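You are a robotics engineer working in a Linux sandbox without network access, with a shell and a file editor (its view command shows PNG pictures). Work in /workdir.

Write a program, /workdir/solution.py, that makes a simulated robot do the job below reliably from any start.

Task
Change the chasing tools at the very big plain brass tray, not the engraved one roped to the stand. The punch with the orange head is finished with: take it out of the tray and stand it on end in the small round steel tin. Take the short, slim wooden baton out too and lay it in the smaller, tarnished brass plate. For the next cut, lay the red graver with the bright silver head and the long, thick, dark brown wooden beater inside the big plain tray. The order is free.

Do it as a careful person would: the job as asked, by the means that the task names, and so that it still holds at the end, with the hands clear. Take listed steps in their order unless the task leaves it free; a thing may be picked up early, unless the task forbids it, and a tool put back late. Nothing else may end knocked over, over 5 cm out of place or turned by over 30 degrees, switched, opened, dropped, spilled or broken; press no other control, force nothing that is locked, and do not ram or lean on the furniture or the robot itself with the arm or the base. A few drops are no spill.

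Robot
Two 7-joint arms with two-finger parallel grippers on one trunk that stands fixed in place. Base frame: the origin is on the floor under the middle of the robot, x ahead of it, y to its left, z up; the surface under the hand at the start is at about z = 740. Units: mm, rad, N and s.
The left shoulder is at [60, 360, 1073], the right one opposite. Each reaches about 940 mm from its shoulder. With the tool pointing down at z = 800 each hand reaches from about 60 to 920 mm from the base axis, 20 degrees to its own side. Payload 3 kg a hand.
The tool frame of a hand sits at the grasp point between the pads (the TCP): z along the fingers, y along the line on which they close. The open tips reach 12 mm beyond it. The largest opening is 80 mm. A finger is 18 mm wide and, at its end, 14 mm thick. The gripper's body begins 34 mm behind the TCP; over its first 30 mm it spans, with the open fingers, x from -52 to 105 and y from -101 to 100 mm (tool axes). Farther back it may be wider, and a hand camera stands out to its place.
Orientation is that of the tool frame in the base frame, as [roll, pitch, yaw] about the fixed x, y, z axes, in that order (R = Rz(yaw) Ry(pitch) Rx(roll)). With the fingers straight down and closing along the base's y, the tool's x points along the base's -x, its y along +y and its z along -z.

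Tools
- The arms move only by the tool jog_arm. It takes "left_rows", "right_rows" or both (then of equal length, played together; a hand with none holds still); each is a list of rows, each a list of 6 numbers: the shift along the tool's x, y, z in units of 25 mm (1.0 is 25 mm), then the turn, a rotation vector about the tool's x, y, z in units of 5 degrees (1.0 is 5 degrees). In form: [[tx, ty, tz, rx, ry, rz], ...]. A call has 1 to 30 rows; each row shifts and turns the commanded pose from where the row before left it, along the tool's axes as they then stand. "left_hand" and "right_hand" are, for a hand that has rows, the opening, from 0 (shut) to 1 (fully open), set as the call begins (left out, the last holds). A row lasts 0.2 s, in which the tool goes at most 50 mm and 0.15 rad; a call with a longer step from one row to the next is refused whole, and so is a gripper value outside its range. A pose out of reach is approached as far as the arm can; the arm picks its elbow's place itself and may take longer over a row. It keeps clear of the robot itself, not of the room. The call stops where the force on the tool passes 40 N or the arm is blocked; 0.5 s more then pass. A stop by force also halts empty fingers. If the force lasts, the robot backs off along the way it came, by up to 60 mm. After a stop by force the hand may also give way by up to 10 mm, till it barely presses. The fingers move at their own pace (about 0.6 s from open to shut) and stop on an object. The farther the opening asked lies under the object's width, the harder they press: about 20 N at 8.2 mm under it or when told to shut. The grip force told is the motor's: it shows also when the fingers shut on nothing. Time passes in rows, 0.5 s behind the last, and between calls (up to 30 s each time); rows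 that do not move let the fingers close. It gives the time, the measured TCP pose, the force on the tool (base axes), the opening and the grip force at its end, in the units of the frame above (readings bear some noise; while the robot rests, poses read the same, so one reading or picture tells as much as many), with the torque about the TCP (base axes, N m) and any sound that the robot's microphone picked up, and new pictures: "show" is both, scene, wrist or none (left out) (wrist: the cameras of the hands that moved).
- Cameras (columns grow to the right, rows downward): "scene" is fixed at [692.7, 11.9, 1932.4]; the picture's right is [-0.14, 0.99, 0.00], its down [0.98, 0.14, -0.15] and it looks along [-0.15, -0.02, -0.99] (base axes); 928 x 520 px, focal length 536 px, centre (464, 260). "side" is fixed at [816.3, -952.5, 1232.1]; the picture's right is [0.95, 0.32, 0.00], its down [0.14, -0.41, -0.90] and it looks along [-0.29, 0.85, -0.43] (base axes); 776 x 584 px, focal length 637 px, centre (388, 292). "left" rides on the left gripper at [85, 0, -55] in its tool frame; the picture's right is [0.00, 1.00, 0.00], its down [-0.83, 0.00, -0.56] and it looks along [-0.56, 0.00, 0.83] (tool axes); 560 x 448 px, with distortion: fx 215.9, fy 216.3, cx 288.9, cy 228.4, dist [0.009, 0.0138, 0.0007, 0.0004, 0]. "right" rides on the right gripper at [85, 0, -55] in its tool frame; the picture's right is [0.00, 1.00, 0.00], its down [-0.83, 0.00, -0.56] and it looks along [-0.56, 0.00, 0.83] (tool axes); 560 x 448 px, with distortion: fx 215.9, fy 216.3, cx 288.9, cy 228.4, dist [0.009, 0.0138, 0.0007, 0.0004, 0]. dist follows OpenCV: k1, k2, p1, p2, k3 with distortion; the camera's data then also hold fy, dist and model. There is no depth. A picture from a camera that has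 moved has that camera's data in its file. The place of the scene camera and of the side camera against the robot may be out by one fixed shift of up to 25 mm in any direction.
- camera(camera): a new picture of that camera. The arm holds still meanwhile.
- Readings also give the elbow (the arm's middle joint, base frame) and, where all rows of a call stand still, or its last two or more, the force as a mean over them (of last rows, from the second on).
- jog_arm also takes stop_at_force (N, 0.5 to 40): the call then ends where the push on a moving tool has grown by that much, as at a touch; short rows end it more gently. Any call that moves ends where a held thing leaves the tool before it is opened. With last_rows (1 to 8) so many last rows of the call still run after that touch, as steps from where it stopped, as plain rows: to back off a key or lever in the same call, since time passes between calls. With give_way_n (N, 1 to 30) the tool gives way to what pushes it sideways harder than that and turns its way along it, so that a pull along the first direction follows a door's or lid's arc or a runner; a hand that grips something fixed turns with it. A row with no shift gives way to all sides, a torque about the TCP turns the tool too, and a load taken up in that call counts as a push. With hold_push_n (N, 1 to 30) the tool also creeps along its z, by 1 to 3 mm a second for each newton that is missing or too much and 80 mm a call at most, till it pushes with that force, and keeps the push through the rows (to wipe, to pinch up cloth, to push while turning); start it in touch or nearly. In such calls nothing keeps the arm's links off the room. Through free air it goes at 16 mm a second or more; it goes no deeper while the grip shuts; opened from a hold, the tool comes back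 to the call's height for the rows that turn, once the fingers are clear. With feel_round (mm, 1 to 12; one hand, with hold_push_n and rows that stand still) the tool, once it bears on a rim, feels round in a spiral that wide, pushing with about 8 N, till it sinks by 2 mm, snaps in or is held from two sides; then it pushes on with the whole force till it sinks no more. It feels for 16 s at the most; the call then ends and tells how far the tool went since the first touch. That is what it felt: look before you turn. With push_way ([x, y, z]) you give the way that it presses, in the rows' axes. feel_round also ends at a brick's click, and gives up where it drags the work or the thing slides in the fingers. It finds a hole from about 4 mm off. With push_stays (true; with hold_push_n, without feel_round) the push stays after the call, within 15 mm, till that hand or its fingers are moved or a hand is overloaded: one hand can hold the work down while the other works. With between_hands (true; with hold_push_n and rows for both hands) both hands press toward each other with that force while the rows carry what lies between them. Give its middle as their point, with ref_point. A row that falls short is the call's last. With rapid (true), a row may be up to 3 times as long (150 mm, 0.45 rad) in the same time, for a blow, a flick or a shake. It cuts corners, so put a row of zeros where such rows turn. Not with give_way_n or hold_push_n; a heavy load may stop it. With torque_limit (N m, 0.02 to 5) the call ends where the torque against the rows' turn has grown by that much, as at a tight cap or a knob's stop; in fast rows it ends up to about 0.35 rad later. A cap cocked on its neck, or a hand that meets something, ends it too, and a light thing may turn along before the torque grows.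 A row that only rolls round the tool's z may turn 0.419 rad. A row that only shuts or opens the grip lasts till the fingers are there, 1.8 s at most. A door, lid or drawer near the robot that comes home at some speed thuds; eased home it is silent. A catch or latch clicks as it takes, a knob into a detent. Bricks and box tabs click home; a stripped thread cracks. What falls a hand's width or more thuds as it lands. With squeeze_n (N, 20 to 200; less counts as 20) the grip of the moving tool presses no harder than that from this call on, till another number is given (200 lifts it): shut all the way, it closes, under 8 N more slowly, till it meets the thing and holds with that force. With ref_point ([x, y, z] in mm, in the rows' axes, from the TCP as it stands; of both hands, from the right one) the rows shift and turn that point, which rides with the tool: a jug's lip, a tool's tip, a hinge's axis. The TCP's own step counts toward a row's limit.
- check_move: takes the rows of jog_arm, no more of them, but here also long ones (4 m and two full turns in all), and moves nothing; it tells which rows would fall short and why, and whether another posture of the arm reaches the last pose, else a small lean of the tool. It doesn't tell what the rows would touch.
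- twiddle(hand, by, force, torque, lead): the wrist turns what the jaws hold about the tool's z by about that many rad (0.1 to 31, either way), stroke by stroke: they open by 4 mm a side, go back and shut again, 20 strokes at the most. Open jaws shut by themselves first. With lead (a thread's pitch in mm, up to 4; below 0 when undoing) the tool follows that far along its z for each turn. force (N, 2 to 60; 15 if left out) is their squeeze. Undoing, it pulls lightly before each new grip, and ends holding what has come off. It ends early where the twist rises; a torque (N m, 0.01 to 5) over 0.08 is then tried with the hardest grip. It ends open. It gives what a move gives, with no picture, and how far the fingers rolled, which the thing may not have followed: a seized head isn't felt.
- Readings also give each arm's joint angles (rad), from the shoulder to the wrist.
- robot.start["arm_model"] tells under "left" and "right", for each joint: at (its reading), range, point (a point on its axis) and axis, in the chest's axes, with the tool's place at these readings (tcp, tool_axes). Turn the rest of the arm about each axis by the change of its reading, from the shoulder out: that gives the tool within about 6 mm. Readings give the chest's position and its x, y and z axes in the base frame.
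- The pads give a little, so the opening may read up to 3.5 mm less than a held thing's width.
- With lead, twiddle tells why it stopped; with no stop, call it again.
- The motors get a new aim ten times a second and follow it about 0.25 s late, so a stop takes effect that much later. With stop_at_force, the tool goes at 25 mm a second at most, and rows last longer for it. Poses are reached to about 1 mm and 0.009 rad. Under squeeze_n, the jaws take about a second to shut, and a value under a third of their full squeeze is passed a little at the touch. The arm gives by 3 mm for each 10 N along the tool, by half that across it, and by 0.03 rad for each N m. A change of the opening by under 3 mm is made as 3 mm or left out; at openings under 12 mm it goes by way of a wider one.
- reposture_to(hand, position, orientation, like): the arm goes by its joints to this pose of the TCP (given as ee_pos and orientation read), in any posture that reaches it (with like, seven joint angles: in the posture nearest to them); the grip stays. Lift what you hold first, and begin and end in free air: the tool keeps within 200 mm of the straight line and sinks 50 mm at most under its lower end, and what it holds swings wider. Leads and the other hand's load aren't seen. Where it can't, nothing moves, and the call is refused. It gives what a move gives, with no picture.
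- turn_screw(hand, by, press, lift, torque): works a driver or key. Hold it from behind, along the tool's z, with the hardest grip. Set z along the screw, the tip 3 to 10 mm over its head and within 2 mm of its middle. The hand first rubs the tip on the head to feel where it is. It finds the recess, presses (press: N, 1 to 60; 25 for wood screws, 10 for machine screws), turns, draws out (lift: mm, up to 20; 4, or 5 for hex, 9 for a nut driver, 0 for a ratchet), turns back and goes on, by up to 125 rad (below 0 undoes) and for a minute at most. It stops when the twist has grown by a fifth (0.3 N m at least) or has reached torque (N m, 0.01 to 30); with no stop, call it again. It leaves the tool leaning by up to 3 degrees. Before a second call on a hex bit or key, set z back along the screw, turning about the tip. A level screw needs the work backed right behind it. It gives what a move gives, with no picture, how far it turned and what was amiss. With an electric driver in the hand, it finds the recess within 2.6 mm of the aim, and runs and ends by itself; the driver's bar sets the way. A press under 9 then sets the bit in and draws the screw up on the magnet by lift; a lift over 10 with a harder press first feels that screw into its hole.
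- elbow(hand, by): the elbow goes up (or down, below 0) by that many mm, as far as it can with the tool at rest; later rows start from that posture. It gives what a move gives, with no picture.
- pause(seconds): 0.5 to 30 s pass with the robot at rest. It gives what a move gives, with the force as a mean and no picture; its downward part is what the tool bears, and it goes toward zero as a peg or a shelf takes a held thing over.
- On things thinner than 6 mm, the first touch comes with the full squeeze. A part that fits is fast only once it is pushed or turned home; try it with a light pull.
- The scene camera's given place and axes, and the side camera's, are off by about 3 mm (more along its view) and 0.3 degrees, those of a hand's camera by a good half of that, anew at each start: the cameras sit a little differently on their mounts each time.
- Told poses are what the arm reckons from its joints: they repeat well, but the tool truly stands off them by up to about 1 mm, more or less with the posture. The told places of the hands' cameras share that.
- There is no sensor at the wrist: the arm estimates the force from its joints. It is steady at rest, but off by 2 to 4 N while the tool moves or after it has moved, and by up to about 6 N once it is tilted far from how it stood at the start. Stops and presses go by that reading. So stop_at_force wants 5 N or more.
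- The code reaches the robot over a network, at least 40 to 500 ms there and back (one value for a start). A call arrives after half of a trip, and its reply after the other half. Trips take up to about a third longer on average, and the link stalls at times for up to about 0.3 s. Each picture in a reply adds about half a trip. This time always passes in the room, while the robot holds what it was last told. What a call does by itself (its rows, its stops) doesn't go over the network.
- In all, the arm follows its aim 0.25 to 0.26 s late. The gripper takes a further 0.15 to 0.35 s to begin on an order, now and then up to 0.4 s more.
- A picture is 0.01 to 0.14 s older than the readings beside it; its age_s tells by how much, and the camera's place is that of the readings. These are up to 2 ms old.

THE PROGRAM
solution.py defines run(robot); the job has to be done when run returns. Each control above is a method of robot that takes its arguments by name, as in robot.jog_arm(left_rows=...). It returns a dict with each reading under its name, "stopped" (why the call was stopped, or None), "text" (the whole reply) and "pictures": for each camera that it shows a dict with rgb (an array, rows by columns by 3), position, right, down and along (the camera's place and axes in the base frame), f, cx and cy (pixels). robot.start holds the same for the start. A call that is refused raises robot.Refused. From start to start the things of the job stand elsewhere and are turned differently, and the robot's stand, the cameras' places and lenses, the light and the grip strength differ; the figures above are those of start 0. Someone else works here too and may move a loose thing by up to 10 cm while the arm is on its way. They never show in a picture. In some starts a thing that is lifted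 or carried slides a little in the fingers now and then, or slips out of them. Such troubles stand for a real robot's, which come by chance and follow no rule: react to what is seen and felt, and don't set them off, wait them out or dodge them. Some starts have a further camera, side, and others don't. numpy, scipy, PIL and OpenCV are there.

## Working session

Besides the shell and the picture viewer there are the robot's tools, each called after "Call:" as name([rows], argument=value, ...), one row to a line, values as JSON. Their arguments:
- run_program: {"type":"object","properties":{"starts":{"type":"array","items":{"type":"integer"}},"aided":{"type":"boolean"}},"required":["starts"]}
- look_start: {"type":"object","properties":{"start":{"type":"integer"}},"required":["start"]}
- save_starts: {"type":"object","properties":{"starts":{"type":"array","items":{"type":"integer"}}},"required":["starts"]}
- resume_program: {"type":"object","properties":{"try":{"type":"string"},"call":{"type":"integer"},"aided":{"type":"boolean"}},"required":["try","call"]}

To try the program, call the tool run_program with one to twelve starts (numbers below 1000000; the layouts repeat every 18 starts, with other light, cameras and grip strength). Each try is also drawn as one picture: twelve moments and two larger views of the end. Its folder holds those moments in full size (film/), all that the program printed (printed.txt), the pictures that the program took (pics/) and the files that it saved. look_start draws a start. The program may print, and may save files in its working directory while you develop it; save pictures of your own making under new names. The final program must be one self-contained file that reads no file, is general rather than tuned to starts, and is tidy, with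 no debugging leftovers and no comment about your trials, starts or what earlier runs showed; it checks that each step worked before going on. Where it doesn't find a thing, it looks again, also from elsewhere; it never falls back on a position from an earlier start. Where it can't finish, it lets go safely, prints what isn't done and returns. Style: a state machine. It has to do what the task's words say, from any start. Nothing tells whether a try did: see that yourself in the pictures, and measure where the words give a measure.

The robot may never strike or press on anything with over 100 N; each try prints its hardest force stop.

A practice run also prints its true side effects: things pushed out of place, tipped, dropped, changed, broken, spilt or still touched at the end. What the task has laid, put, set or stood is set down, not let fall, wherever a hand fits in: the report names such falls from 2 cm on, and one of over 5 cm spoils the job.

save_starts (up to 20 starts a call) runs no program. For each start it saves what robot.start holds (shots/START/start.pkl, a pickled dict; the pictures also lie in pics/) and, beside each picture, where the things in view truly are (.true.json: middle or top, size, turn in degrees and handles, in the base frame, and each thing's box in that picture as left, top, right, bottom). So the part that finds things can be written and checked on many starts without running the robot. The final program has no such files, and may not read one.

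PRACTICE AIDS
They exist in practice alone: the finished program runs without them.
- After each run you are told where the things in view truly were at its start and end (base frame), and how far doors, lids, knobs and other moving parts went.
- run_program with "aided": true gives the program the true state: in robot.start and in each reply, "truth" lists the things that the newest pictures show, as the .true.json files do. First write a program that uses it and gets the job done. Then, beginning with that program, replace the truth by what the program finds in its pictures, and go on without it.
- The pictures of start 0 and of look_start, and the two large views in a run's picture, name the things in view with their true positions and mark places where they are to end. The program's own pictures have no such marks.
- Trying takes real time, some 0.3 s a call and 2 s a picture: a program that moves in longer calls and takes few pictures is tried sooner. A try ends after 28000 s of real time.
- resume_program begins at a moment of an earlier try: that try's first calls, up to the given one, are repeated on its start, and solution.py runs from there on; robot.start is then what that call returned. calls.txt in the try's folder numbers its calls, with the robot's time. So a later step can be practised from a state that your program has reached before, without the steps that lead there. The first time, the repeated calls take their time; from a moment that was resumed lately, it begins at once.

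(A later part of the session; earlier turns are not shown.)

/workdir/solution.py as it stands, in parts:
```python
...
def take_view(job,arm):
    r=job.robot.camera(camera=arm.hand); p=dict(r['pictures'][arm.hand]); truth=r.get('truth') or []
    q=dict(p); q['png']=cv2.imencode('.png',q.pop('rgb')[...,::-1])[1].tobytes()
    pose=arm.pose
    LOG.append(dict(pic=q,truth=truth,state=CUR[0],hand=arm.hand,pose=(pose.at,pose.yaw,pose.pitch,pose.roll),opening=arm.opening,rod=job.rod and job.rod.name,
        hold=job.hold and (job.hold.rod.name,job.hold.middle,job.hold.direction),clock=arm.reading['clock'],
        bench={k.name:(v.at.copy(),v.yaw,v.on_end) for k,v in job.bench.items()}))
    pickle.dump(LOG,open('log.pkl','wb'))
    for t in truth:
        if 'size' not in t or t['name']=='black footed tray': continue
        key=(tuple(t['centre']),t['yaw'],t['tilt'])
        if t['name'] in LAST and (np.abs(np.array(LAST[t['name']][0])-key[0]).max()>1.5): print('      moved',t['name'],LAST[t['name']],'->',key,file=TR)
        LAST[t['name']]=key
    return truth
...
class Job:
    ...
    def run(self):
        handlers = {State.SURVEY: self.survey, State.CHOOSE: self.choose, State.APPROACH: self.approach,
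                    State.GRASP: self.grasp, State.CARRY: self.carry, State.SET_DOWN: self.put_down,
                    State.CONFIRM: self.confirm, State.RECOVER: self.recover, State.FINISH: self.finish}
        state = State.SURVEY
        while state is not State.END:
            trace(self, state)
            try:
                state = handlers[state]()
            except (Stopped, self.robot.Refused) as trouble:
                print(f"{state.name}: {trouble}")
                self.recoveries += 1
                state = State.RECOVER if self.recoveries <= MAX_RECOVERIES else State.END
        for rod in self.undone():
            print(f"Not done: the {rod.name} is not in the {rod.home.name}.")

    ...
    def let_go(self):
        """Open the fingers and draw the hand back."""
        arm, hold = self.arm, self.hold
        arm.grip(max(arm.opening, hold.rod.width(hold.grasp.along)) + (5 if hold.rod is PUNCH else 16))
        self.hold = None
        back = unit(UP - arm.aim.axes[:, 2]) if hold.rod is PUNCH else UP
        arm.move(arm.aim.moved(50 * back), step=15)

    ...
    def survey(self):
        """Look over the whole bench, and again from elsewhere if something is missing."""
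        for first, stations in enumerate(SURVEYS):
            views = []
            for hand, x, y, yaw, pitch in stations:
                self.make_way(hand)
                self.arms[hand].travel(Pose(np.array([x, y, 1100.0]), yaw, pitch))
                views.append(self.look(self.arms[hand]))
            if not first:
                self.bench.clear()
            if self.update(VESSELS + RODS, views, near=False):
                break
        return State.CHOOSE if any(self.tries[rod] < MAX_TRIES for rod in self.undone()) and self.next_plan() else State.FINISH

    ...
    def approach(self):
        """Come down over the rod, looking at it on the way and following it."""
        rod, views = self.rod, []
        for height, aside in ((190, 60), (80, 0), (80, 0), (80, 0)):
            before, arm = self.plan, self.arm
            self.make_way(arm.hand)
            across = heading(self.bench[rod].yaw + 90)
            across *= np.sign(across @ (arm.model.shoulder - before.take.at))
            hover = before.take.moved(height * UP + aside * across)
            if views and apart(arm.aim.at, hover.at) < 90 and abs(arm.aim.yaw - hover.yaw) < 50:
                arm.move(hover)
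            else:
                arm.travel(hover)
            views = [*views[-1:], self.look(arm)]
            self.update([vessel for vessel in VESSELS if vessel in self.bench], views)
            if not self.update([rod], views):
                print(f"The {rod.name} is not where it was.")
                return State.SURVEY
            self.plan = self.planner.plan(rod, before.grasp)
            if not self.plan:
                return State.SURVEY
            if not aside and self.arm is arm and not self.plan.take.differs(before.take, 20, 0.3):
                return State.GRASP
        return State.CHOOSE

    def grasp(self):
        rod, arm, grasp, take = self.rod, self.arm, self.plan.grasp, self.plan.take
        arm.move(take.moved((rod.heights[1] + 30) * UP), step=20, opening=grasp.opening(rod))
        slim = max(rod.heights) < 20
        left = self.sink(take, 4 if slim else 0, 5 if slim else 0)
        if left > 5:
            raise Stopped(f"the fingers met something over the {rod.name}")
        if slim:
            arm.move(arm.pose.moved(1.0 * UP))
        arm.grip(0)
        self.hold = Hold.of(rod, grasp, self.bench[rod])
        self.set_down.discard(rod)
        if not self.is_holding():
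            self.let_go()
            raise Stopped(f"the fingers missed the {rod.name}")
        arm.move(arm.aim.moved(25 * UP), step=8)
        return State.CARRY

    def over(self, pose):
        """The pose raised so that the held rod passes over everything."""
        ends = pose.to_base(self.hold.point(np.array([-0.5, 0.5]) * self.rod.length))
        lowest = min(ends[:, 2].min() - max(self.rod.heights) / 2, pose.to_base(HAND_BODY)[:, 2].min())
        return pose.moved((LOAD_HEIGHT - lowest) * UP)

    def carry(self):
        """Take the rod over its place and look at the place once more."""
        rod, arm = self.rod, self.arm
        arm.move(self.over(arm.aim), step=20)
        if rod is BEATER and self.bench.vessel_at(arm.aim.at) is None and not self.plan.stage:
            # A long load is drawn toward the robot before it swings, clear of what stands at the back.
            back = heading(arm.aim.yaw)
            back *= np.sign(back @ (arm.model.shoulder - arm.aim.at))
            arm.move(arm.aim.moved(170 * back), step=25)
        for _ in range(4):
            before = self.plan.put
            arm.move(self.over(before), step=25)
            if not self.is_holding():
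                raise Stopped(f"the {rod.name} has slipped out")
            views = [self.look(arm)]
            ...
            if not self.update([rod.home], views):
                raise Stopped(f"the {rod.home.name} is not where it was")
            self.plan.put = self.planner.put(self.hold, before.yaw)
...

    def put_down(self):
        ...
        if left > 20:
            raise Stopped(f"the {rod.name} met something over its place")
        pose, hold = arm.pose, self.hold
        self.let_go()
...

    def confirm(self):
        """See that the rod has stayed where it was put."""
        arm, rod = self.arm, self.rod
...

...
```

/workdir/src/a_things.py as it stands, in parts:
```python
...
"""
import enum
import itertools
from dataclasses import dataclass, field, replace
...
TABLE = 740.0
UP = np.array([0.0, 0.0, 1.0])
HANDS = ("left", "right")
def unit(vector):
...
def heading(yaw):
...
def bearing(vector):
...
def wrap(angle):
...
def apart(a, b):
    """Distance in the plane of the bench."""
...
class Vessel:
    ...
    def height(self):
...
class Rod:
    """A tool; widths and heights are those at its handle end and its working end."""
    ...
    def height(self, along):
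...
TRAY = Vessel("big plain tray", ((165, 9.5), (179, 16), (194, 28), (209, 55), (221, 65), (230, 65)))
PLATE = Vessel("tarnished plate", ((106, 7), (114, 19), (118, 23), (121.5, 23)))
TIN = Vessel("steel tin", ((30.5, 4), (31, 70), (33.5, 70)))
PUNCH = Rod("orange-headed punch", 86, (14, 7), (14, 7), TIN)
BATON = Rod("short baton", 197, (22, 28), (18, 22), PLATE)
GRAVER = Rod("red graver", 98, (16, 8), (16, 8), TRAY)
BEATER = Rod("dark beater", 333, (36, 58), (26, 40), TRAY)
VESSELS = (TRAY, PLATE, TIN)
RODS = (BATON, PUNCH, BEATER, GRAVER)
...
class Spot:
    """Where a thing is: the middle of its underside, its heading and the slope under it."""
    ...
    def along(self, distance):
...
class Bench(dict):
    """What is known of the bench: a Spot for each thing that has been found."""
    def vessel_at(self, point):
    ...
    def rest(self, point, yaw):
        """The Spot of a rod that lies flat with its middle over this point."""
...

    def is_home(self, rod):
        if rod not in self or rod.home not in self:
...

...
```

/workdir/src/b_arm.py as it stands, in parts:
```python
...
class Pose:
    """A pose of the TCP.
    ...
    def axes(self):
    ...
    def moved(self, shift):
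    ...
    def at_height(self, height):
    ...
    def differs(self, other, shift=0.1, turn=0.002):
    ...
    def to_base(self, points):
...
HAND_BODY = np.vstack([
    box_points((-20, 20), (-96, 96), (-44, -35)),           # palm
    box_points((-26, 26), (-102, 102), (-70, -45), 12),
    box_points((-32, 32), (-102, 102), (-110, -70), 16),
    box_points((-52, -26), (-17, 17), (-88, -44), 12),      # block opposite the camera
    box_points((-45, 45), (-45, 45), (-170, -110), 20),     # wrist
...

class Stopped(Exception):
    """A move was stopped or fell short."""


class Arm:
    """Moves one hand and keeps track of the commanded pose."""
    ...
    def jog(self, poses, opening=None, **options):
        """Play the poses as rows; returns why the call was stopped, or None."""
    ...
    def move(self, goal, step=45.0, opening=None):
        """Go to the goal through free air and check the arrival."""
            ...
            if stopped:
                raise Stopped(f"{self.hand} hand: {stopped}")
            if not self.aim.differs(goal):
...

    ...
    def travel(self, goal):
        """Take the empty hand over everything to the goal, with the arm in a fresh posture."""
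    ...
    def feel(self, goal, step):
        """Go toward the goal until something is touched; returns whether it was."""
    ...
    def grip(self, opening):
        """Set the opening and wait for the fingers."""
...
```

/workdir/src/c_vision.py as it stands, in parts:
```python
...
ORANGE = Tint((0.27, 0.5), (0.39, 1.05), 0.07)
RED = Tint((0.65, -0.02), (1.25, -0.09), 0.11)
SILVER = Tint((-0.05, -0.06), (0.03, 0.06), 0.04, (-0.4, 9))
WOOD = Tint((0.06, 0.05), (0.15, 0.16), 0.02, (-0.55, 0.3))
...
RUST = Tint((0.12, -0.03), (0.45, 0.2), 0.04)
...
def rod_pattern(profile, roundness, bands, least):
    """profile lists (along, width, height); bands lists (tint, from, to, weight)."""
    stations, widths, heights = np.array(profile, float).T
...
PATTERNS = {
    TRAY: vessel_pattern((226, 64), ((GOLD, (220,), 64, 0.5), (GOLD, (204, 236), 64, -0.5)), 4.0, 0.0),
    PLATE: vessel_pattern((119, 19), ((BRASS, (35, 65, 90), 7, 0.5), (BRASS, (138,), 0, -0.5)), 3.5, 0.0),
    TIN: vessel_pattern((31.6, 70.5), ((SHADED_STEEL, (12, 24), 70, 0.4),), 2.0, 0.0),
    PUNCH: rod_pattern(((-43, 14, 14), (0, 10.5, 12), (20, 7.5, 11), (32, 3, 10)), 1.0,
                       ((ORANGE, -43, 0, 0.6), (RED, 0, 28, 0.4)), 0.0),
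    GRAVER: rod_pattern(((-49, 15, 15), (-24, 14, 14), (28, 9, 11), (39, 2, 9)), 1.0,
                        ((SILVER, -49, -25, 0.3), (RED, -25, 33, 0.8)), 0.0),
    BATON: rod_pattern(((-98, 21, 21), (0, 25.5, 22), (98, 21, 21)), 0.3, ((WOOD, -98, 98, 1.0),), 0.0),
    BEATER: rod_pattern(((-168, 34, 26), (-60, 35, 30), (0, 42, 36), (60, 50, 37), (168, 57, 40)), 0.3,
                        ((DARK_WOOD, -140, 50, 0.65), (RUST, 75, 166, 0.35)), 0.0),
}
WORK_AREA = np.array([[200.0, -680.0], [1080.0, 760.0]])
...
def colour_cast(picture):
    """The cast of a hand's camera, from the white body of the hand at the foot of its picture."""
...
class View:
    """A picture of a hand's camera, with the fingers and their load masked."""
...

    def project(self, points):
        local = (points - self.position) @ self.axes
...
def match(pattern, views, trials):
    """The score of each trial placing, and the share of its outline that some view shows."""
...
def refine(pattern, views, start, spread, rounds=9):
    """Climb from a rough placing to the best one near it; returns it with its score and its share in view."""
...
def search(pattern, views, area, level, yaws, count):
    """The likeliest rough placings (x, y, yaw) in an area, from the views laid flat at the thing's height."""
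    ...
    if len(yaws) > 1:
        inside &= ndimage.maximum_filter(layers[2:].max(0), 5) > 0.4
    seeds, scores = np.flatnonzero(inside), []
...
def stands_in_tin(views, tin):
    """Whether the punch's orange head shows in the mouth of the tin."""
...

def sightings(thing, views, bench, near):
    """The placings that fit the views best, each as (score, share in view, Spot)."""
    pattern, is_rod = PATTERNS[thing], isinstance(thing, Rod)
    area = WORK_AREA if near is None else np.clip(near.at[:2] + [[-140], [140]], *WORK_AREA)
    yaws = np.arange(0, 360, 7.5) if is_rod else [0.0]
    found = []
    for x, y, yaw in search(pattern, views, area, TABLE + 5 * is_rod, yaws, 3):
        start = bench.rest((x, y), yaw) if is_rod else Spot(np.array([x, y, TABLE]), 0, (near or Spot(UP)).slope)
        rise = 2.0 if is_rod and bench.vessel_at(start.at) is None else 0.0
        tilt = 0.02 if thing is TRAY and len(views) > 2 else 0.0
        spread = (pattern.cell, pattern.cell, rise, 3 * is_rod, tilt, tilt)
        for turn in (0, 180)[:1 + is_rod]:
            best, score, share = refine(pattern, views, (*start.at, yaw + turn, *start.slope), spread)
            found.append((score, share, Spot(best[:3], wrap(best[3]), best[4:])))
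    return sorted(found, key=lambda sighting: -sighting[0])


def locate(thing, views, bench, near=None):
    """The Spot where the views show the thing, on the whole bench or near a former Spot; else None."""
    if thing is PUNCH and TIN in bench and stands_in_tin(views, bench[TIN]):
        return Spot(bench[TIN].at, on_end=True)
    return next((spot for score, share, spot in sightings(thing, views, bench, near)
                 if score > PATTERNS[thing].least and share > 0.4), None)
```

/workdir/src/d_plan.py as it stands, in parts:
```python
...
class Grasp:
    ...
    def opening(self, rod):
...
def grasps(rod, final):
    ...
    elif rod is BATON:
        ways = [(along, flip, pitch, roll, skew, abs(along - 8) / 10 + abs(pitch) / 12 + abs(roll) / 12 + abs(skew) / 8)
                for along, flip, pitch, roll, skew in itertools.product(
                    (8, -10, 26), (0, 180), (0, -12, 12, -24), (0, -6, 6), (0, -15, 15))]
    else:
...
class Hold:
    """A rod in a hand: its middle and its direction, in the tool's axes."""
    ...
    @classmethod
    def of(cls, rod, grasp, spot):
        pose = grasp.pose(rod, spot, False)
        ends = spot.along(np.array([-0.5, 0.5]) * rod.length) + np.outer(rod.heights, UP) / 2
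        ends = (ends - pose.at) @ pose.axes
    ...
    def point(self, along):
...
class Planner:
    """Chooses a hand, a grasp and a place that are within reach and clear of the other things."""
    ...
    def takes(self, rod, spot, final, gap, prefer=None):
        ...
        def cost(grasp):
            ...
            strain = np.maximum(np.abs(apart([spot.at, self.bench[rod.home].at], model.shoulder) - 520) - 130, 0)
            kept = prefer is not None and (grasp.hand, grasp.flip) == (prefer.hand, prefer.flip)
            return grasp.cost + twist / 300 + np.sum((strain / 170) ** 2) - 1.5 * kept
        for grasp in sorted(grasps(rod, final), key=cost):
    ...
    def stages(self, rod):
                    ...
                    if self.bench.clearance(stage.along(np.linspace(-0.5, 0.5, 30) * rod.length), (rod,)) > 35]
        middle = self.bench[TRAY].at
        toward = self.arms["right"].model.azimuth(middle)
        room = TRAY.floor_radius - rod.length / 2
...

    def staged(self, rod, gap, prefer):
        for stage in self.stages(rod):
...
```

```bash
cd /workdir && python3 - <<'EOF'
s=open('src/c_vision.py').read()
s=s.replace("layers[2:].max(0), 5)","layers[2], 5)")
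s=s.replace("((SILVER, -49, -25, 0.3), (RED, -25, 33, 0.8)), 0.0)","((RED, -25, 33, 0.8), (SILVER, -49, -25, 0.3)), 0.95)")
s=s.replace("(RED, 0, 28, 0.4)), 0.0)","(RED, 1, 29, 0.4)), 1.0)").replace("(ORANGE, -43, 0, 0.6)","(ORANGE, -42, 1, 0.6)").replace("((-43, 14, 14), (0, 10.5, 12), (20, 7.5, 11), (32, 3, 10))","((-41, 13.5, 14), (0, 11, 12), (20, 9, 11), (32, 3, 10))")
s=s.replace("-0.5)), 4.0, 0.0)","-0.5)), 4.0, 0.55)").replace("-0.5)), 3.5, 0.0)","-0.5)), 3.5, 0.6)").replace("0.4),), 2.0, 0.0)","0.4),), 2.0, 0.62)")
s=s.replace("((WOOD, -98, 98, 1.0),), 0.0)","((WOOD, -98, 98, 1.0),), 0.95)").replace("(RUST, 75, 166, 0.35)), 0.0)","(RUST, 75, 166, 0.35)), 0.88)")
s=s.replace('bands lists (tint, from, to, weight)."""','bands lists (tint, from, to, weight), the middle\'s first."""')
s=s.replace('''    def project(self, points):''','''    def carried(self, source, goal):
        """The view as it stands after its hand has gone from one pose to another."""
        view = copy.copy(self)
        view.position = goal.to_base((self.position - source.at) @ source.axes)
        view.axes = goal.axes @ source.axes.T @ self.axes
        return view

    def project(self, points):''')
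a=s.index('def sightings')
s=s[:a]+'''def sightings(thing, views, bench, near):
    """The placings that fit the views best, each as (score, share in view, Spot)."""
    pattern, is_rod, stereo = PATTERNS[thing], isinstance(thing, Rod), len(views) > 1
    area = WORK_AREA if near is None else np.clip(near.at[:2] + [[-140], [140]], *WORK_AREA)
    yaws = np.arange(0, 360, 7.5) if is_rod else [0.0]
    found = []
    for x, y, yaw in search(pattern, views, area, TABLE + 5 * is_rod, yaws, 3):
        start = bench.rest((x, y), yaw) if is_rod else Spot(np.array([x, y, TABLE]))
        in_the_open = is_rod and bench.vessel_at(start.at) is None
        if near is not None and (not is_rod or in_the_open and bench.vessel_at(near.at) is None):
            start.at[2], start.slope = near.at[2], near.slope
        tilt = 0.02 * stereo * (thing is TRAY)
        spread = (pattern.cell, pattern.cell, 3 * stereo * in_the_open, 3 * is_rod, tilt, tilt)
        for turn in (0, 180)[:1 + is_rod]:
            best, score, share = refine(pattern, views, (*start.at, yaw + turn, *start.slope), spread)
            found.append((score, share, Spot(best[:3], wrap(best[3]), best[4:])))
    return sorted(found, key=lambda sighting: -sighting[0])


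def locate(thing, views, bench, near=None):
    """The Spot where the views show the thing, on the whole bench or near a former Spot; else None."""
    if thing is PUNCH and TIN in bench and stands_in_tin(views, bench[TIN]):
        return Spot(bench[TIN].at, on_end=True)
    return next((spot for score, share, spot in sightings(thing, views, bench, near)
                 if score > PATTERNS[thing].least and share > (0.12 if thing is TRAY else 0.45)), None)


def share_in_view(thing, view, spot):
    return match(PATTERNS[thing], [view], np.array([[*spot.at, spot.yaw, *spot.slope]]))[1][0]


def inspect_hold(rod, grasp, view, pose):
    """How a rod really sits in the fingers: its Hold and how far it has slid; None if it is not seen there."""
    pattern, lying = PATTERNS[rod], Spot(np.zeros(3))
    planned = grasp.pose(rod, lying, False)
    pivot = lying.along(grasp.along) + rod.height(grasp.along) / 2 * UP
    fits = []
    for turn in range(-40, 41, 2):
        hand = replace(planned, pitch=planned.pitch + turn)
        hand = hand.moved(pivot - hand.to_base((pivot - planned.at) @ planned.axes))
        best, score, _ = refine(pattern, [view.carried(pose, hand)], np.zeros(6), (6, 1, 0, 0, 0, 0), 4)
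        fits.append((score, hand, best[0]))
    score, hand, slide = max(fits, key=lambda fit: fit[0])
    return (Hold.of(rod, grasp, Spot(lying.along(slide)), hand), slide) if score > 0.8 * pattern.least else None
'''
open('src/c_vision.py','w').write(s)

s=open('src/a_things.py').read()
s=s.replace("import enum\n","import copy\nimport enum\n")
s=s.replace('Rod("short baton", 197, (22, 28), (18, 22), PLATE)','Rod("short baton", 197, (26, 26), (20, 20), PLATE)')
s=s.replace('''    def is_home(self, rod):''','''    def shift(self, vessel, spot):
        """Note a vessel's new place; what lies in it goes along."""
        for rod in RODS:
            if rod in self and self.vessel_at(self[rod].at) is vessel:
                self[rod] = replace(self[rod], at=self[rod].at + spot.at - self[vessel].at)
        self[vessel] = spot

    def is_home(self, rod):''')
open('src/a_things.py','w').write(s)

s=open('src/d_plan.py').read()
s=s.replace('''    def of(cls, rod, grasp, spot):
        pose = grasp.pose(rod, spot, False)
''','''    def of(cls, rod, grasp, spot, pose=None):
        pose = pose or grasp.pose(rod, spot, False)
''')
s=s.replace("abs(along - 8) / 10 + abs(pitch) / 12","abs(along) / 10 + abs(pitch) / 12").replace("(8, -10, 26), (0, 180)","(0, -18, 18), (0, 180)")
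s=s.replace('''            kept = prefer is not None and (grasp.hand, grasp.flip) == (prefer.hand, prefer.flip)
''','''            kept = (prefer is not None and grasp.hand == prefer.grasp.hand
                    and abs(wrap(spot.yaw + grasp.flip - prefer.take.yaw)) < 90)
''')
a=s.index('        middle = self.bench[TRAY].at\n        toward'); b=s.index('    def staged')
s=s[:a]+'''        if TRAY not in self.bench:
            return []
        # A round, tapered tool stays put on the tray's sloping floor with its point uphill.
        tray, room = self.bench[TRAY], TRAY.floor_radius - rod.length / 2
        turns = (0,) if rod is PUNCH else (0, 180, -90, 90, -45, 135)
        places = [tray.at] + [tray.at + 0.6 * room * heading(way) for way in (-90, -135, -45, 180, 0, 90)]
        return [self.bench.rest(place, bearing(tray.slope) + turn) for place in places for turn in turns]

'''+s[b:]
open('src/d_plan.py','w').write(s)
EOF
cat > src/e_job.py <<'EOF'


# ------------------------------------------------------------------- the job

class State(enum.Enum):
    SURVEY = enum.auto()
    CHOOSE = enum.auto()
    APPROACH = enum.auto()
    GRASP = enum.auto()
    CARRY = enum.auto()
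    SET_DOWN = enum.auto()
    CONFIRM = enum.auto()
    RECOVER = enum.auto()
    FINISH = enum.auto()
    END = enum.auto()


LOAD_HEIGHT = 865.0         # of the underside of what is carried
MAX_TRIES = 7               # for each rod
MAX_TROUBLES = 16
# Where the hands' cameras look over the bench from: hand, x, y, yaw, pitch.
SURVEYS = (
    (("left", 440, 380, 0, -15), ("left", 560, 140, 0, -5),
     ("right", 440, -340, 0, -15), ("right", 600, -80, 0, -5)),
    (("left", 580, 420, -30, -15), ("left", 420, 60, 20, -20),
     ("right", 560, -400, 30, -15), ("right", 440, -60, -20, -20)),
)


class Job:
    """The state machine: each state's method does its step, checks it and returns the next state."""

    def __init__(self, robot):
        self.robot = robot
        self.arms = {hand: Arm(robot, hand) for hand in HANDS}
        self.casts = {hand: colour_cast(robot.start["pictures"][hand]) for hand in HANDS}
        self.bench = Bench()
        self.planner = Planner(self.arms, self.bench)
        self.surveyed = False           # nothing has been touched since the last survey
        self.laid = set()               # the rods that a hand has set down at home
        self.tries = dict.fromkeys(RODS, 0)
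        self.troubles = 0
        self.rod = self.plan = self.hold = None

    def run(self):
        state = State.SURVEY
        while state is not State.END:
            try:
                state = getattr(self, state.name.lower())()
            except (Trouble, self.robot.Refused) as trouble:
                print(f"{state.name}: {trouble}")
                self.troubles += 1
                state = State.RECOVER if self.troubles < MAX_TROUBLES + 4 else State.END
        for rod in RODS:
            if not self.bench.is_home(rod):
                print(f"Not done: the {rod.name} is not seen in the {rod.home.name}.")

    # ---- helpers

    @property
    def arm(self):
        return self.arms[self.plan.grasp.hand]

    def park(self, arm):
        arm.travel(Pose(np.array([230.0, 650.0 * arm.side, 1100.0]), 55.0 * arm.side))

    def make_way(self, hand):
        self.park(self.arms["left" if hand == "right" else "right"])

    def look(self, arm):
        picture = self.robot.camera(camera=arm.hand)["pictures"][arm.hand]
        return View(picture, self.casts[arm.hand], arm.pose, arm.opening, self.hold)

    def find(self, thing, view, slack=0.0):
        """Look for a thing near its last place, and note a shift of more than the slack; returns whether it is seen."""
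        spot = locate(thing, [view], self.bench, self.bench[thing])
        if spot and isinstance(thing, Rod):
            self.bench[thing] = spot
        elif spot and apart(spot.at, self.bench[thing].at) > slack:
            self.bench.shift(thing, spot)
        return spot is not None

    def follow_vessels(self, view):
        """Check on the vessels that the view should show well; returns whether they are all there."""
        return all([self.find(vessel, view, 8.0) for vessel in VESSELS
                    if vessel in self.bench and share_in_view(vessel, view, self.bench[vessel]) > 0.7])

    def is_holding(self):
        width = self.hold.rod.width(self.hold.grasp.along)
        return 0.45 * width < self.arm.opening < 1.25 * width + 4

    def check_hold(self):
        if not self.is_holding():
            raise Trouble(f"the {self.rod.name} has slipped out")

    def over(self, pose):
        """The pose raised so that the held rod passes over everything."""
        ends = pose.to_base(self.hold.point(np.array([-0.5, 0.5]) * self.rod.length))
        lowest = min(ends[:, 2].min() - max(self.rod.heights) / 2, pose.to_base(HAND_BODY)[:, 2].min())
        return pose.moved((LOAD_HEIGHT - lowest) * UP)

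    def aside(self, pose, height):
        """The pose raised and drawn sideways toward the shoulder, for a look past the fingers."""
        across = heading(pose.yaw + 90)
        return pose.moved(height * UP + 60 * across * np.sign(across @ (self.arm.model.shoulder - pose.at)))

    def sink(self, goal, above, below):
        """Go down past the goal, slowly near it, until the hand or its load touches; returns the height left."""
        if not self.arm.feel(goal.moved(above * UP), 5.0) and below:
            self.arm.feel(goal.moved(-below * UP), 1.0)
        return self.arm.pose.at[2] - goal.at[2]

    def let_go(self):
        """Open the fingers and draw the hand back."""
        arm, hold = self.arm, self.hold
        in_tin = hold.rod is PUNCH and not self.plan.stage
        arm.grip(max(arm.opening, hold.rod.width(hold.grasp.along)) + (5 if in_tin else 16))
        self.hold = None
        arm.move(arm.aim.moved(50 * (unit(UP - arm.aim.axes[:, 2]) if in_tin else UP)), step=15)

    # ---- states

    def survey(self):
        """Look over the whole bench, and again from elsewhere if something is missing."""
        for stations in SURVEYS:
            views = []
            for hand, x, y, yaw, pitch in stations:
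                self.make_way(hand)
                self.arms[hand].travel(Pose(np.array([x, y, 1100.0]), yaw, pitch))
                views.append(self.look(self.arms[hand]))
            if stations is SURVEYS[0]:
                self.bench.clear()
            for thing in VESSELS + RODS:
                if spot := locate(thing, views, self.bench):
                    self.bench[thing] = spot
            if len(self.bench) == len(VESSELS + RODS):
                break
        self.surveyed = True
        return State.CHOOSE

    def choose(self):
        """Plan for the next rod that is not yet set down at home; with none left, look the bench over."""
        for rod in RODS:
            known = rod in self.bench and rod.home in self.bench
            done = self.bench.is_home(rod) and (rod in self.laid or rod is PUNCH)
            if known and not done and self.tries[rod] < MAX_TRIES and (plan := self.planner.plan(rod)):
                self.rod, self.plan, self.surveyed = rod, plan, False
                self.tries[rod] += 1
                return State.APPROACH
        return State.FINISH if self.surveyed else State.SURVEY

    def approach(self):
        """Come down over the rod, looking at it on the way and following it."""
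        for look in range(4):
            before, arm = self.plan, self.arm
            self.make_way(arm.hand)
            hover = before.take.moved(80 * UP) if look else self.aside(before.take, 190)
            if look and apart(arm.aim.at, hover.at) < 90 and abs(arm.aim.yaw - hover.yaw) < 50:
                arm.move(hover)
            else:
                arm.travel(hover)
            view = self.look(arm)
            if not (self.follow_vessels(view) and self.find(self.rod, view)):
                print(f"The {self.rod.name} or a vessel is not where it was.")
                return State.SURVEY
            plan = self.planner.plan(self.rod, before)
            if plan is None:
                return State.SURVEY
            self.plan = plan
            if look and self.arm is arm and not plan.take.differs(before.take, 20, 0.3):
                return State.GRASP
        return State.CHOOSE

    def grasp(self):
        """Feel down round the rod, shut the fingers on it and lift it."""
        rod, arm, grasp, take = self.rod, self.arm, self.plan.grasp, self.plan.take
        arm.move(take.moved((rod.heights[1] + 30) * UP), step=20, opening=grasp.opening(rod))
        slim = rod in (PUNCH, GRAVER)
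        if self.sink(take, 7 * slim, 6 * slim) > 9:
            raise Trouble(f"the fingers met something over the {rod.name}")
        if slim:
            arm.move(arm.pose.moved(1.0 * UP))
        arm.grip(0)
        self.hold = Hold.of(rod, grasp, self.bench[rod])
        self.laid.discard(rod)
        if not self.is_holding():
            raise Trouble(f"the fingers missed the {rod.name}")
        arm.move(arm.aim.moved(25 * UP), step=8)
        self.check_hold()
        return State.CARRY

    def carry(self):
        """Take the rod over its place and look at the place once more."""
        rod, arm, plan = self.rod, self.arm, self.plan
        arm.move(self.over(arm.aim), step=20)
        if rod is BEATER and self.bench.vessel_at(arm.aim.at) is None and not plan.stage:
            # A long load is drawn toward the robot before it swings, clear of what stands at the back.
            back = heading(arm.aim.yaw)
            arm.move(arm.aim.moved(170 * back * np.sign(back @ (arm.model.shoulder - arm.aim.at))), step=25)
        if plan.stage:
            return State.SET_DOWN
        for _ in range(4):
            before = plan.put
            if rod is PUNCH:
                arm.move(self.over(self.aside(replace(before, pitch=0), 0)), step=25)
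                if not self.find(TIN, self.look(arm)):
                    raise Trouble("the tin is not where it was")
                before = self.planner.put(self.hold, before.yaw) or before
            arm.move(self.over(before), step=25)
            self.check_hold()
            view = self.look(arm)
            seen = self.find(rod.home, view, 10.0)
            if rod is PUNCH:
                self.hold, slide = inspect_hold(rod, plan.grasp, view, arm.pose) or (self.hold, np.inf)
                if abs(slide) > 9:
                    raise Trouble("the punch sits badly in the fingers")
            put = self.planner.put(self.hold, before.yaw)
            if put is None:
                raise Trouble(f"there is no way to set the {rod.name} down")
            plan.put = put
            if seen and not put.differs(before, 25, 0.3):
                return State.SET_DOWN
        raise Trouble(f"the {rod.home.name} is not where it was")

    def set_down(self):
        """Lower the rod until it bears on its place, then let go."""
        rod, arm, plan = self.rod, self.arm, self.plan
        standing = rod is PUNCH and not plan.stage
        arm.move(self.over(plan.put), step=25)
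        if not standing:
            arm.move(plan.put.moved(45 * UP), step=20)
        left = self.sink(plan.put, 12, 14)
        self.check_hold()
        if left > 20:
            raise Trouble(f"the {rod.name} met something over its place")
        lying = self.bench.rest(arm.pose.to_base(self.hold.middle), arm.pose.yaw - plan.grasp.flip)
        self.let_go()
        self.bench[rod] = Spot(self.bench[TIN].at, on_end=True) if standing else lying
        if not plan.stage:
            self.laid.add(rod)
        return State.CONFIRM

    def confirm(self):
        """See that the rod has stayed where it was put."""
        arm, rod = self.arm, self.rod
        pose = arm.aim.at_height(Arm.CLEAR_HEIGHT)
        if self.bench[rod].on_end:
            arm.move(pose)
            pose = replace(pose, pitch=-10)
        arm.move(pose, opening=Arm.FULL_OPENING)
        view = self.look(arm)
        seen = self.follow_vessels(view) and self.find(rod, view)
        as_planned = self.plan.put is not self.plan.take and (self.plan.stage or self.bench.is_home(rod))
        return State.CHOOSE if seen and as_planned else State.SURVEY

    def recover(self):
        """Lay a held rod back where it came from, or failing that on what is under it; then start afresh."""
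        for arm in self.arms.values():
            arm.aim = arm.pose
        if self.hold:
            arm = self.arm
            arm.jog([arm.aim] * 3)
            if self.is_holding() and self.plan.put is not self.plan.take:
                self.plan = replace(self.plan, put=self.plan.take, stage=self.bench[self.rod])
                return State.CARRY
            if self.is_holding():
                arm.feel(arm.aim.at_height(TABLE + 10), 5.0)
            self.let_go()
        return State.SURVEY if self.troubles < MAX_TROUBLES else State.FINISH

    def finish(self):
        for arm in self.arms.values():
            self.park(arm)
        return State.END


def run(robot):
    Job(robot).run()
EOF
sed -i 's/class Stopped(Exception):/class Trouble(Exception):/; s/"""A move was stopped or fell short."""/"""A step has not gone as planned."""/; s/raise Stopped(/raise Trouble(/' src/b_arm.py
cat > dev/z_log.py <<'EOF'


# ---- development logging
import pickle, time
np.set_printoptions(precision=1, suppress=True, linewidth=170)
NAMES={'orange-headed punch':PUNCH,'punch tin':TIN,'short wooden baton':BATON,'tarnished brass plate':PLATE,'red graver':GRAVER,'big blank tray':TRAY,'dark wooden beater':BEATER}
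TR=open('trace.txt','w',buffering=1)
LOG=[]; LAST={}; CUR=[None]; TRUE={}
def say(*a): print(*a,file=TR)
def _wrap(name):
    f=getattr(Job,name)
    def g(job):
        CUR[0]=name.upper(); t=max(a.reading['clock'] for a in job.arms.values()); extra=''
        if job.plan and name not in('survey','choose'): extra=f"{job.rod.name} {job.plan.grasp.hand} at {job.arm.pose.at} y{job.arm.pose.yaw:.0f} p{job.arm.pose.pitch:.0f} w{job.arm.opening}"
        if name=='grasp': g_=job.plan.grasp; extra+=f" s{g_.along} flip{g_.flip} p{g_.pitch} r{g_.roll} sk{g_.skew} stage {job.plan.stage is not None}"
        say(f"[{t:6.1f}] {name.upper()} {extra}")
        try: return f(job)
        except Exception as e: say('   !!',repr(e)); raise
    setattr(Job,name,g)
for _s in State:
    if _s is not State.END: _wrap(_s.name.lower())
_sink=Job.sink
def sink(job,*a):
    r=_sink(job,*a); say(f'      left {r:.1f} stopped {job.arm.reading["stopped"]}'[:60]); return r
Job.sink=sink
def look(job,arm):
    r=job.robot.camera(camera=arm.hand); p=r['pictures'][arm.hand]; truth=r.get('truth') or []
    q=dict(p); q['png']=cv2.imencode('.png',q.pop('rgb')[...,::-1])[1].tobytes(); pose=arm.pose
    LOG.append(dict(pic=q,truth=truth,state=CUR[0],hand=arm.hand,pose=(pose.at,pose.yaw,pose.pitch,pose.roll),opening=arm.opening,rod=job.rod and job.rod.name,
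        hold=job.hold and (job.hold.rod.name,job.hold.middle,job.hold.direction),grasp=job.plan and dict(vars(job.plan.grasp)),clock=r['clock'],
        bench={k.name:(v.at.copy(),v.yaw,v.on_end) for k,v in job.bench.items()}))
    pickle.dump(LOG,open('log.pkl','wb')); say(f'    look {len(LOG)-1} t={r["clock"]}')
    for t in truth:
        if 'size' not in t or t['name']=='black footed tray': continue
        key=(tuple(t['centre']),t['yaw'],t['tilt'])
        if t['name'] in LAST and (np.abs(np.array(LAST[t['name']][0])-key[0]).max()>1.5): say('      moved',t['name'],LAST[t['name']],'->',key)
        LAST[t['name']]=key
        if t['name'] in NAMES: TRUE[NAMES[t['name']]]=t
    return View(p,job.casts[arm.hand],pose,arm.opening,job.hold)
Job.look=look
_sightings=sightings
def sightings(thing,views,bench,near):
    S=_sightings(thing,views,bench,near)
    if not S: say(f'      {thing.name}: nothing'); return S
    sc,sh,sp=S[0]; t=TRUE.get(thing); e=''
    if t:
        y=t['yaw']+(90 if thing in (PUNCH,GRAVER) else 0); d=sp.at[:2]-t['centre'][:2]
        e=f" err {d}" if thing in VESSELS else f" err {np.array([d@heading(y)[:2],d@heading(y+90)[:2],wrap(2*(sp.yaw-y))/2 if thing is BATON else wrap(sp.yaw-y)])}"
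    oth=max([s[0] for s in S if apart(s[2].at,sp.at)>25],default=0)
    say(f"      {thing.name.split()[-1]:6s} {'ok ' if sc>PATTERNS[thing].least else 'LOW'} sc {sc:.2f} sh {sh:.2f} oth {oth:.2f} at {sp.at} y{sp.yaw:.0f}{e}"+(f" slope {sp.slope*100}" if thing is TRAY and len(views)>1 else ''))
    return S
_inspect=inspect_hold
def inspect_hold(rod,grasp,view,pose):
    r=_inspect(rod,grasp,view,pose); t=TRUE.get(rod)
    if r:
        d=pose.axes@r[0].direction
        say(f"      hold slide {r[1]:.1f} lean {np.degrees(np.arccos(-d[2])):.1f} middle {pose.to_base(r[0].middle)}",t and (t['centre'],t['tilt']))
    else: say('      hold not seen')
    return r
EOF
cat > dev/build.sh <<'EOF'
#!/bin/bash
cd /workdir
P="src/a_things.py src/b_arm.py src/c_vision.py src/d_plan.py src/e_job.py"
case $1 in
final) cat $P > solution.py;;
dev) cat $P dev/z_log.py $2 > solution.py;;
esac
python3 -m py_compile solution.py && wc -l solution.py
EOF
dev/build.sh dev; python3 dev/plantest.py | grep -E "STAGE|NONE" ; python3 dev/plantest.py | grep -A5 "== 10"
```

```text
1258 solution.py
   punch    left  s -12 flip   0 p   0 r  0 sk   0 take y    0 | put [552.  316.8 762.1] y    0 p  0  STAGE  0.4s
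== 10
   baton    left  s   0 flip   0 p   0 r -6 sk   0 take y    0 | put [ 445. -321.  765.] y    0 p  0    0.0s
   punch    left  s -12 flip   0 p   0 r  0 sk   0 take y    0 | put [552.  316.8 762.1] y    0 p  0  STAGE  0.4s
   punch    right s -37 flip 180 p -30 r  0 sk   0 take y  180 | put [510.3 105.8 826.4] y  130 p 50    0.1s
   beater   left  s  10 flip 180 p -31 r  0 sk   0 take y -145 | put [571.1 397.1 775.2] y -135 p-31    0.0s
   graver   left  s -12 flip 180 p   0 r  0 sk   0 take y  -90 | put [477.4 428.  759.6] y  -90 p  0    0.0s
```

Call:
run_program(starts=[100,101,102,103,104,105], aided=true)

```text
start 100: the program crashed; ended at 6 s after 4 calls; force stops 0; side effects: none; picture: runs/013_start100/film.png
truly, at the start (base frame, mm): orange-headed punch middle [488.0, 390.0, 751.0], turned -90.0 degrees; punch tin middle [516.0, 99.0, 775.0], turned -81.0 degrees; short wooden baton middle [560.0, 280.0, 760.0], turned 0.0 degrees; tarnished brass plate middle [445.0, -321.0, 751.0], turned -45.0 degrees; red graver middle [430.0, 21.0, 745.0], turned 0.0 degrees; big blank tray middle [564.0, 390.0, 775.0], turned -90.0 degrees; dark wooden beater middle [826.0, 111.0, 766.0], turned 35.0 degrees; black-headed punch middle [852.0, -5.0, 744.0], turned 70.0 degrees; black footed tray middle [846.0, -294.0, 799.0], turned 0.0 degrees; black footed tray middle [847.0, -292.0, 782.0], turned -45.0 degrees; black footed tray middle [848.0, -290.0, 765.0], turned -90.0 degrees
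truly, at the end (base frame, mm): orange-headed punch middle [488.0, 390.0, 751.0], turned -90.0 degrees; punch tin middle [516.0, 99.0, 775.0], turned -81.0 degrees; short wooden baton middle [560.0, 280.0, 760.0], turned 0.0 degrees; tarnished brass plate middle [445.0, -321.0, 751.0], turned -45.0 degrees; red graver middle [430.0, 21.0, 745.0], turned 0.0 degrees; big blank tray middle [564.0, 390.0, 775.0], turned -90.0 degrees; dark wooden beater middle [826.0, 111.0, 766.0], turned 35.0 degrees
Traceback (most recent call last):
  File "solution.py", line 1199, in run
    Job(robot).run()
    ~~~~~~~~~~~~~~^^
  File "solution.py", line 970, in run
    state = getattr(self, state.name.lower())()
  File "solution.py", line 1216, in g
    try: return f(job)
                ~^^^^^
  File "solution.py", line 1051, in survey
    views.append(self.look(self.arms[hand]))
                 ~~~~~~~~~^^^^^^^^^^^^^^^^^
  File "solution.py", line 1229, in look
    hold=job.hold and (job.hold.rod.name,job.hold.middle,job.hold.direction),grasp=job.plan and dict(vars(job.plan.grasp)),clock=r['clock'],
                                                                                                                                 ~^^^^^^^^^
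KeyError: 'clock'

start 101: the program crashed; ended at 5 s after 3 calls; force stops 0; side effects: none; picture: runs/013_start101/film.png
truly, at the start (base frame, mm): orange-headed punch middle [488.0, 290.0, 751.0], turned -90.0 degrees; punch tin middle [521.0, -48.0, 775.0], turned 78.0 degrees; short wooden baton middle [560.0, 180.0, 760.0], turned 0.0 degrees; tarnished brass plate middle [472.0, -382.0, 751.0], turned -82.0 degrees; red graver middle [430.0, -79.0, 745.0], turned 0.0 degrees; big blank tray middle [564.0, 290.0, 775.0], turned -90.0 degrees; dark wooden beater middle [826.0, 11.0, 766.0], turned 35.0 degrees; black footed tray middle [846.0, -395.0, 799.0], turned 0.0 degrees; black footed tray middle [847.0, -392.0, 782.0], turned -45.0 degrees; black footed tray middle [848.0, -390.0, 765.0], turned -90.0 degrees
truly, at the end (base frame, mm): orange-headed punch middle [488.0, 290.0, 751.0], turned -90.0 degrees; punch tin middle [521.0, -48.0, 775.0], turned 78.0 degrees; short wooden baton middle [560.0, 180.0, 760.0], turned 0.0 degrees; tarnished brass plate middle [472.0, -382.0, 751.0], turned -82.0 degrees; red graver middle [430.0, -79.0, 745.0], turned 0.0 degrees; big blank tray middle [564.0, 290.0, 775.0], turned -90.0 degrees; dark wooden beater middle [826.0, 11.0, 766.0], turned 35.0 degrees
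Traceback (most recent call last):
  File "solution.py", line 1199, in run
    Job(robot).run()
    ~~~~~~~~~~~~~~^^
  File "solution.py", line 970, in run
    state = getattr(self, state.name.lower())()
  File "solution.py", line 1216, in g
    try: return f(job)
                ~^^^^^
  File "solution.py", line 1051, in survey
    views.append(self.look(self.arms[hand]))
                 ~~~~~~~~~^^^^^^^^^^^^^^^^^
  File "solution.py", line 1229, in look
    hold=job.hold and (job.hold.rod.name,job.hold.middle,job.hold.direction),grasp=job.plan and dict(vars(job.plan.grasp)),clock=r['clock'],
                                                                                                                                 ~^^^^^^^^^
KeyError: 'clock'

start 102: the program crashed; ended at 5 s after 3 calls; force stops 0; side effects: none; picture: runs/013_start102/film.png
truly, at the start (base frame, mm): orange-headed punch middle [488.0, 240.0, 751.0], turned -90.0 degrees; punch tin middle [514.0, -115.0, 775.0], turned -14.0 degrees; short wooden baton middle [560.0, 130.0, 760.0], turned 0.0 degrees; tarnished brass plate middle [476.0, -351.0, 751.0], turned -16.0 degrees; red graver middle [430.0, -129.0, 745.0], turned 0.0 degrees; big blank tray middle [564.0, 240.0, 775.0], turned -90.0 degrees; dark wooden beater middle [826.0, -39.0, 766.0], turned 35.0 degrees; black footed tray middle [846.0, -445.0, 799.0], turned 0.0 degrees; black footed tray middle [847.0, -442.0, 782.0], turned -45.0 degrees; black footed tray middle [848.0, -440.0, 765.0], turned -90.0 degrees; black-headed punch middle [852.0, -156.0, 744.0], turned 70.0 degrees
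truly, at the end (base frame, mm): orange-headed punch middle [488.0, 240.0, 751.0], turned -90.0 degrees; punch tin middle [514.0, -115.0, 775.0], turned -14.0 degrees; short wooden baton middle [560.0, 130.0, 760.0], turned 0.0 degrees; tarnished brass plate middle [476.0, -351.0, 751.0], turned -16.0 degrees; red graver middle [430.0, -129.0, 745.0], turned 0.0 degrees; big blank tray middle [564.0, 240.0, 775.0], turned -90.0 degrees; dark wooden beater middle [826.0, -39.0, 766.0], turned 35.0 degrees
Traceback (most recent call last):
  File "solution.py", line 1199, in run
    Job(robot).run()
    ~~~~~~~~~~~~~~^^
  File "solution.py", line 970, in run
    state = getattr(self, state.name.lower())()
  File "solution.py", line 1216, in g
    try: return f(job)
                ~^^^^^
  File "solution.py", line 1051, in survey
    views.append(self.look(self.arms[hand]))
                 ~~~~~~~~~^^^^^^^^^^^^^^^^^
  File "solution.py", line 1229, in look
    hold=job.hold and (job.hold.rod.name,job.hold.middle,job.hold.direction),grasp=job.plan and dict(vars(job.plan.grasp)),clock=r['clock'],
                                                                                                                                 ~^^^^^^^^^
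KeyError: 'clock'

start 103: the program crashed; ended at 6 s after 3 calls; force stops 0; side effects: none; picture: runs/013_start103/film.png
truly, at the start (base frame, mm): orange-headed punch middle [488.0, 290.0, 751.0], turned -90.0 degrees; punch tin middle [507.0, -179.0, 775.0], turned -120.0 degrees; short wooden baton middle [560.0, 180.0, 760.0], turned 0.0 degrees; tarnished brass plate middle [450.0, -461.0, 751.0], turned 62.0 degrees; red graver middle [430.0, -79.0, 745.0], turned 0.0 degrees; big blank tray middle [564.0, 290.0, 775.0], turned -90.0 degrees; dark wooden beater middle [826.0, 11.0, 766.0], turned 35.0 degrees; power bank middle [711.0, 586.0, 749.0], turned -180.0 degrees; black footed tray middle [846.0, -394.0, 799.0], turned 0.0 degrees
truly, at the end (base frame, mm): orange-headed punch middle [488.0, 290.0, 751.0], turned -90.0 degrees; punch tin middle [507.0, -179.0, 775.0], turned -120.0 degrees; short wooden baton middle [560.0, 180.0, 760.0], turned 0.0 degrees; tarnished brass plate middle [450.0, -461.0, 751.0], turned 62.0 degrees; red graver middle [430.0, -79.0, 745.0], turned 0.0 degrees; big blank tray middle [564.0, 290.0, 775.0], turned -90.0 degrees; dark wooden beater middle [826.0, 11.0, 766.0], turned 35.0 degrees
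Traceback (most recent call last):
  File "solution.py", line 1199, in run
    Job(robot).run()
    ~~~~~~~~~~~~~~^^
  File "solution.py", line 970, in run
    state = getattr(self, state.name.lower())()
  File "solution.py", line 1216, in g
    try: return f(job)
                ~^^^^^
  File "solution.py", line 1051, in survey
    views.append(self.look(self.arms[hand]))
                 ~~~~~~~~~^^^^^^^^^^^^^^^^^
  File "solution.py", line 1229, in look
    hold=job.hold and (job.hold.rod.name,job.hold.middle,job.hold.direction),grasp=job.plan and dict(vars(job.plan.grasp)),clock=r['clock'],
                                                                                                                                 ~^^^^^^^^^
KeyError: 'clock'

start 104: the program crashed; ended at 5 s after 3 calls; force stops 0; side effects: none; picture: runs/013_start104/film.png
truly, at the start (base frame, mm): orange-headed punch middle [538.0, 340.0, 751.0], turned -90.0 degrees; punch tin middle [552.0, -17.0, 775.0], turned 125.0 degrees; short wooden baton middle [610.0, 230.0, 760.0], turned 0.0 degrees; tarnished brass plate middle [507.0, -264.0, 751.0], turned -163.0 degrees; red graver middle [480.0, -29.0, 745.0], turned 0.0 degrees; big blank tray middle [614.0, 340.0, 775.0], turned -90.0 degrees; dark wooden beater middle [876.0, 61.0, 766.0], turned 35.0 degrees; black footed tray middle [896.0, -345.0, 799.0], turned 0.0 degrees; black footed tray middle [897.0, -342.0, 782.0], turned -45.0 degrees; black footed tray middle [898.0, -340.0, 765.0], turned -90.0 degrees; black-headed punch middle [902.0, -56.0, 744.0], turned 70.0 degrees
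truly, at the end (base frame, mm): orange-headed punch middle [538.0, 340.0, 751.0], turned -90.0 degrees; punch tin middle [552.0, -17.0, 775.0], turned 125.0 degrees; short wooden baton middle [610.0, 230.0, 760.0], turned 0.0 degrees; tarnished brass plate middle [507.0, -264.0, 751.0], turned -163.0 degrees; red graver middle [480.0, -29.0, 745.0], turned 0.0 degrees; big blank tray middle [614.0, 340.0, 775.0], turned -90.0 degrees; dark wooden beater middle [876.0, 61.0, 766.0], turned 35.0 degrees
Traceback (most recent call last):
  File "solution.py", line 1199, in run
    Job(robot).run()
    ~~~~~~~~~~~~~~^^
  File "solution.py", line 970, in run
    state = getattr(self, state.name.lower())()
  File "solution.py", line 1216, in g
    try: return f(job)
                ~^^^^^
  File "solution.py", line 1051, in survey
    views.append(self.look(self.arms[hand]))
                 ~~~~~~~~~^^^^^^^^^^^^^^^^^
  File "solution.py", line 1229, in look
    hold=job.hold and (job.hold.rod.name,job.hold.middle,job.hold.direction),grasp=job.plan and dict(vars(job.plan.grasp)),clock=r['clock'],
                                                                                                                                 ~^^^^^^^^^
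KeyError: 'clock'

start 105: the program crashed; ended at 6 s after 3 calls; force stops 0; side effects: none; picture: runs/013_start105/film.png
truly, at the start (base frame, mm): orange-headed punch middle [488.0, 340.0, 751.0], turned -90.0 degrees; punch tin middle [539.0, 16.0, 775.0], turned 84.0 degrees; short wooden baton middle [560.0, 230.0, 760.0], turned 0.0 degrees; tarnished brass plate middle [424.0, -268.0, 751.0], turned 77.0 degrees; red graver middle [430.0, -29.0, 745.0], turned 0.0 degrees; big blank tray middle [564.0, 340.0, 775.0], turned -90.0 degrees; dark wooden beater middle [826.0, 61.0, 766.0], turned 35.0 degrees
truly, at the end (base frame, mm): orange-headed punch middle [488.0, 340.0, 751.0], turned -90.0 degrees; punch tin middle [539.0, 16.0, 775.0], turned 84.0 degrees; short wooden baton middle [560.0, 230.0, 760.0], turned 0.0 degrees; tarnished brass plate middle [424.0, -268.0, 751.0], turned 77.0 degrees; red graver middle [430.0, -29.0, 745.0], turned 0.0 degrees; big blank tray middle [564.0, 340.0, 775.0], turned -90.0 degrees; dark wooden beater middle [826.0, 61.0, 766.0], turned 35.0 degrees
Traceback (most recent call last):
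  File "solution.py", line 1199, in run
    Job(robot).run()
    ~~~~~~~~~~~~~~^^
  File "solution.py", line 970, in run
    state = getattr(self, state.name.lower())()
  File "solution.py", line 1216, in g
    try: return f(job)
                ~^^^^^
  File "solution.py", line 1051, in survey
    views.append(self.look(self.arms[hand]))
                 ~~~~~~~~~^^^^^^^^^^^^^^^^^
  File "solution.py", line 1229, in look
    hold=job.hold and (job.hold.rod.name,job.hold.middle,job.hold.direction),grasp=job.plan and dict(vars(job.plan.grasp)),clock=r['clock'],
                                                                                                                                 ~^^^^^^^^^
KeyError: 'clock'
```

```bash
cd /workdir && sed -i "s/clock=r\['clock'\]/clock=arm.reading['clock']/; s/ t={r\[\"clock\"\]}//" dev/z_log.py && dev/build.sh dev && rm -rf runs/013_*
```

```text
1258 solution.py
```

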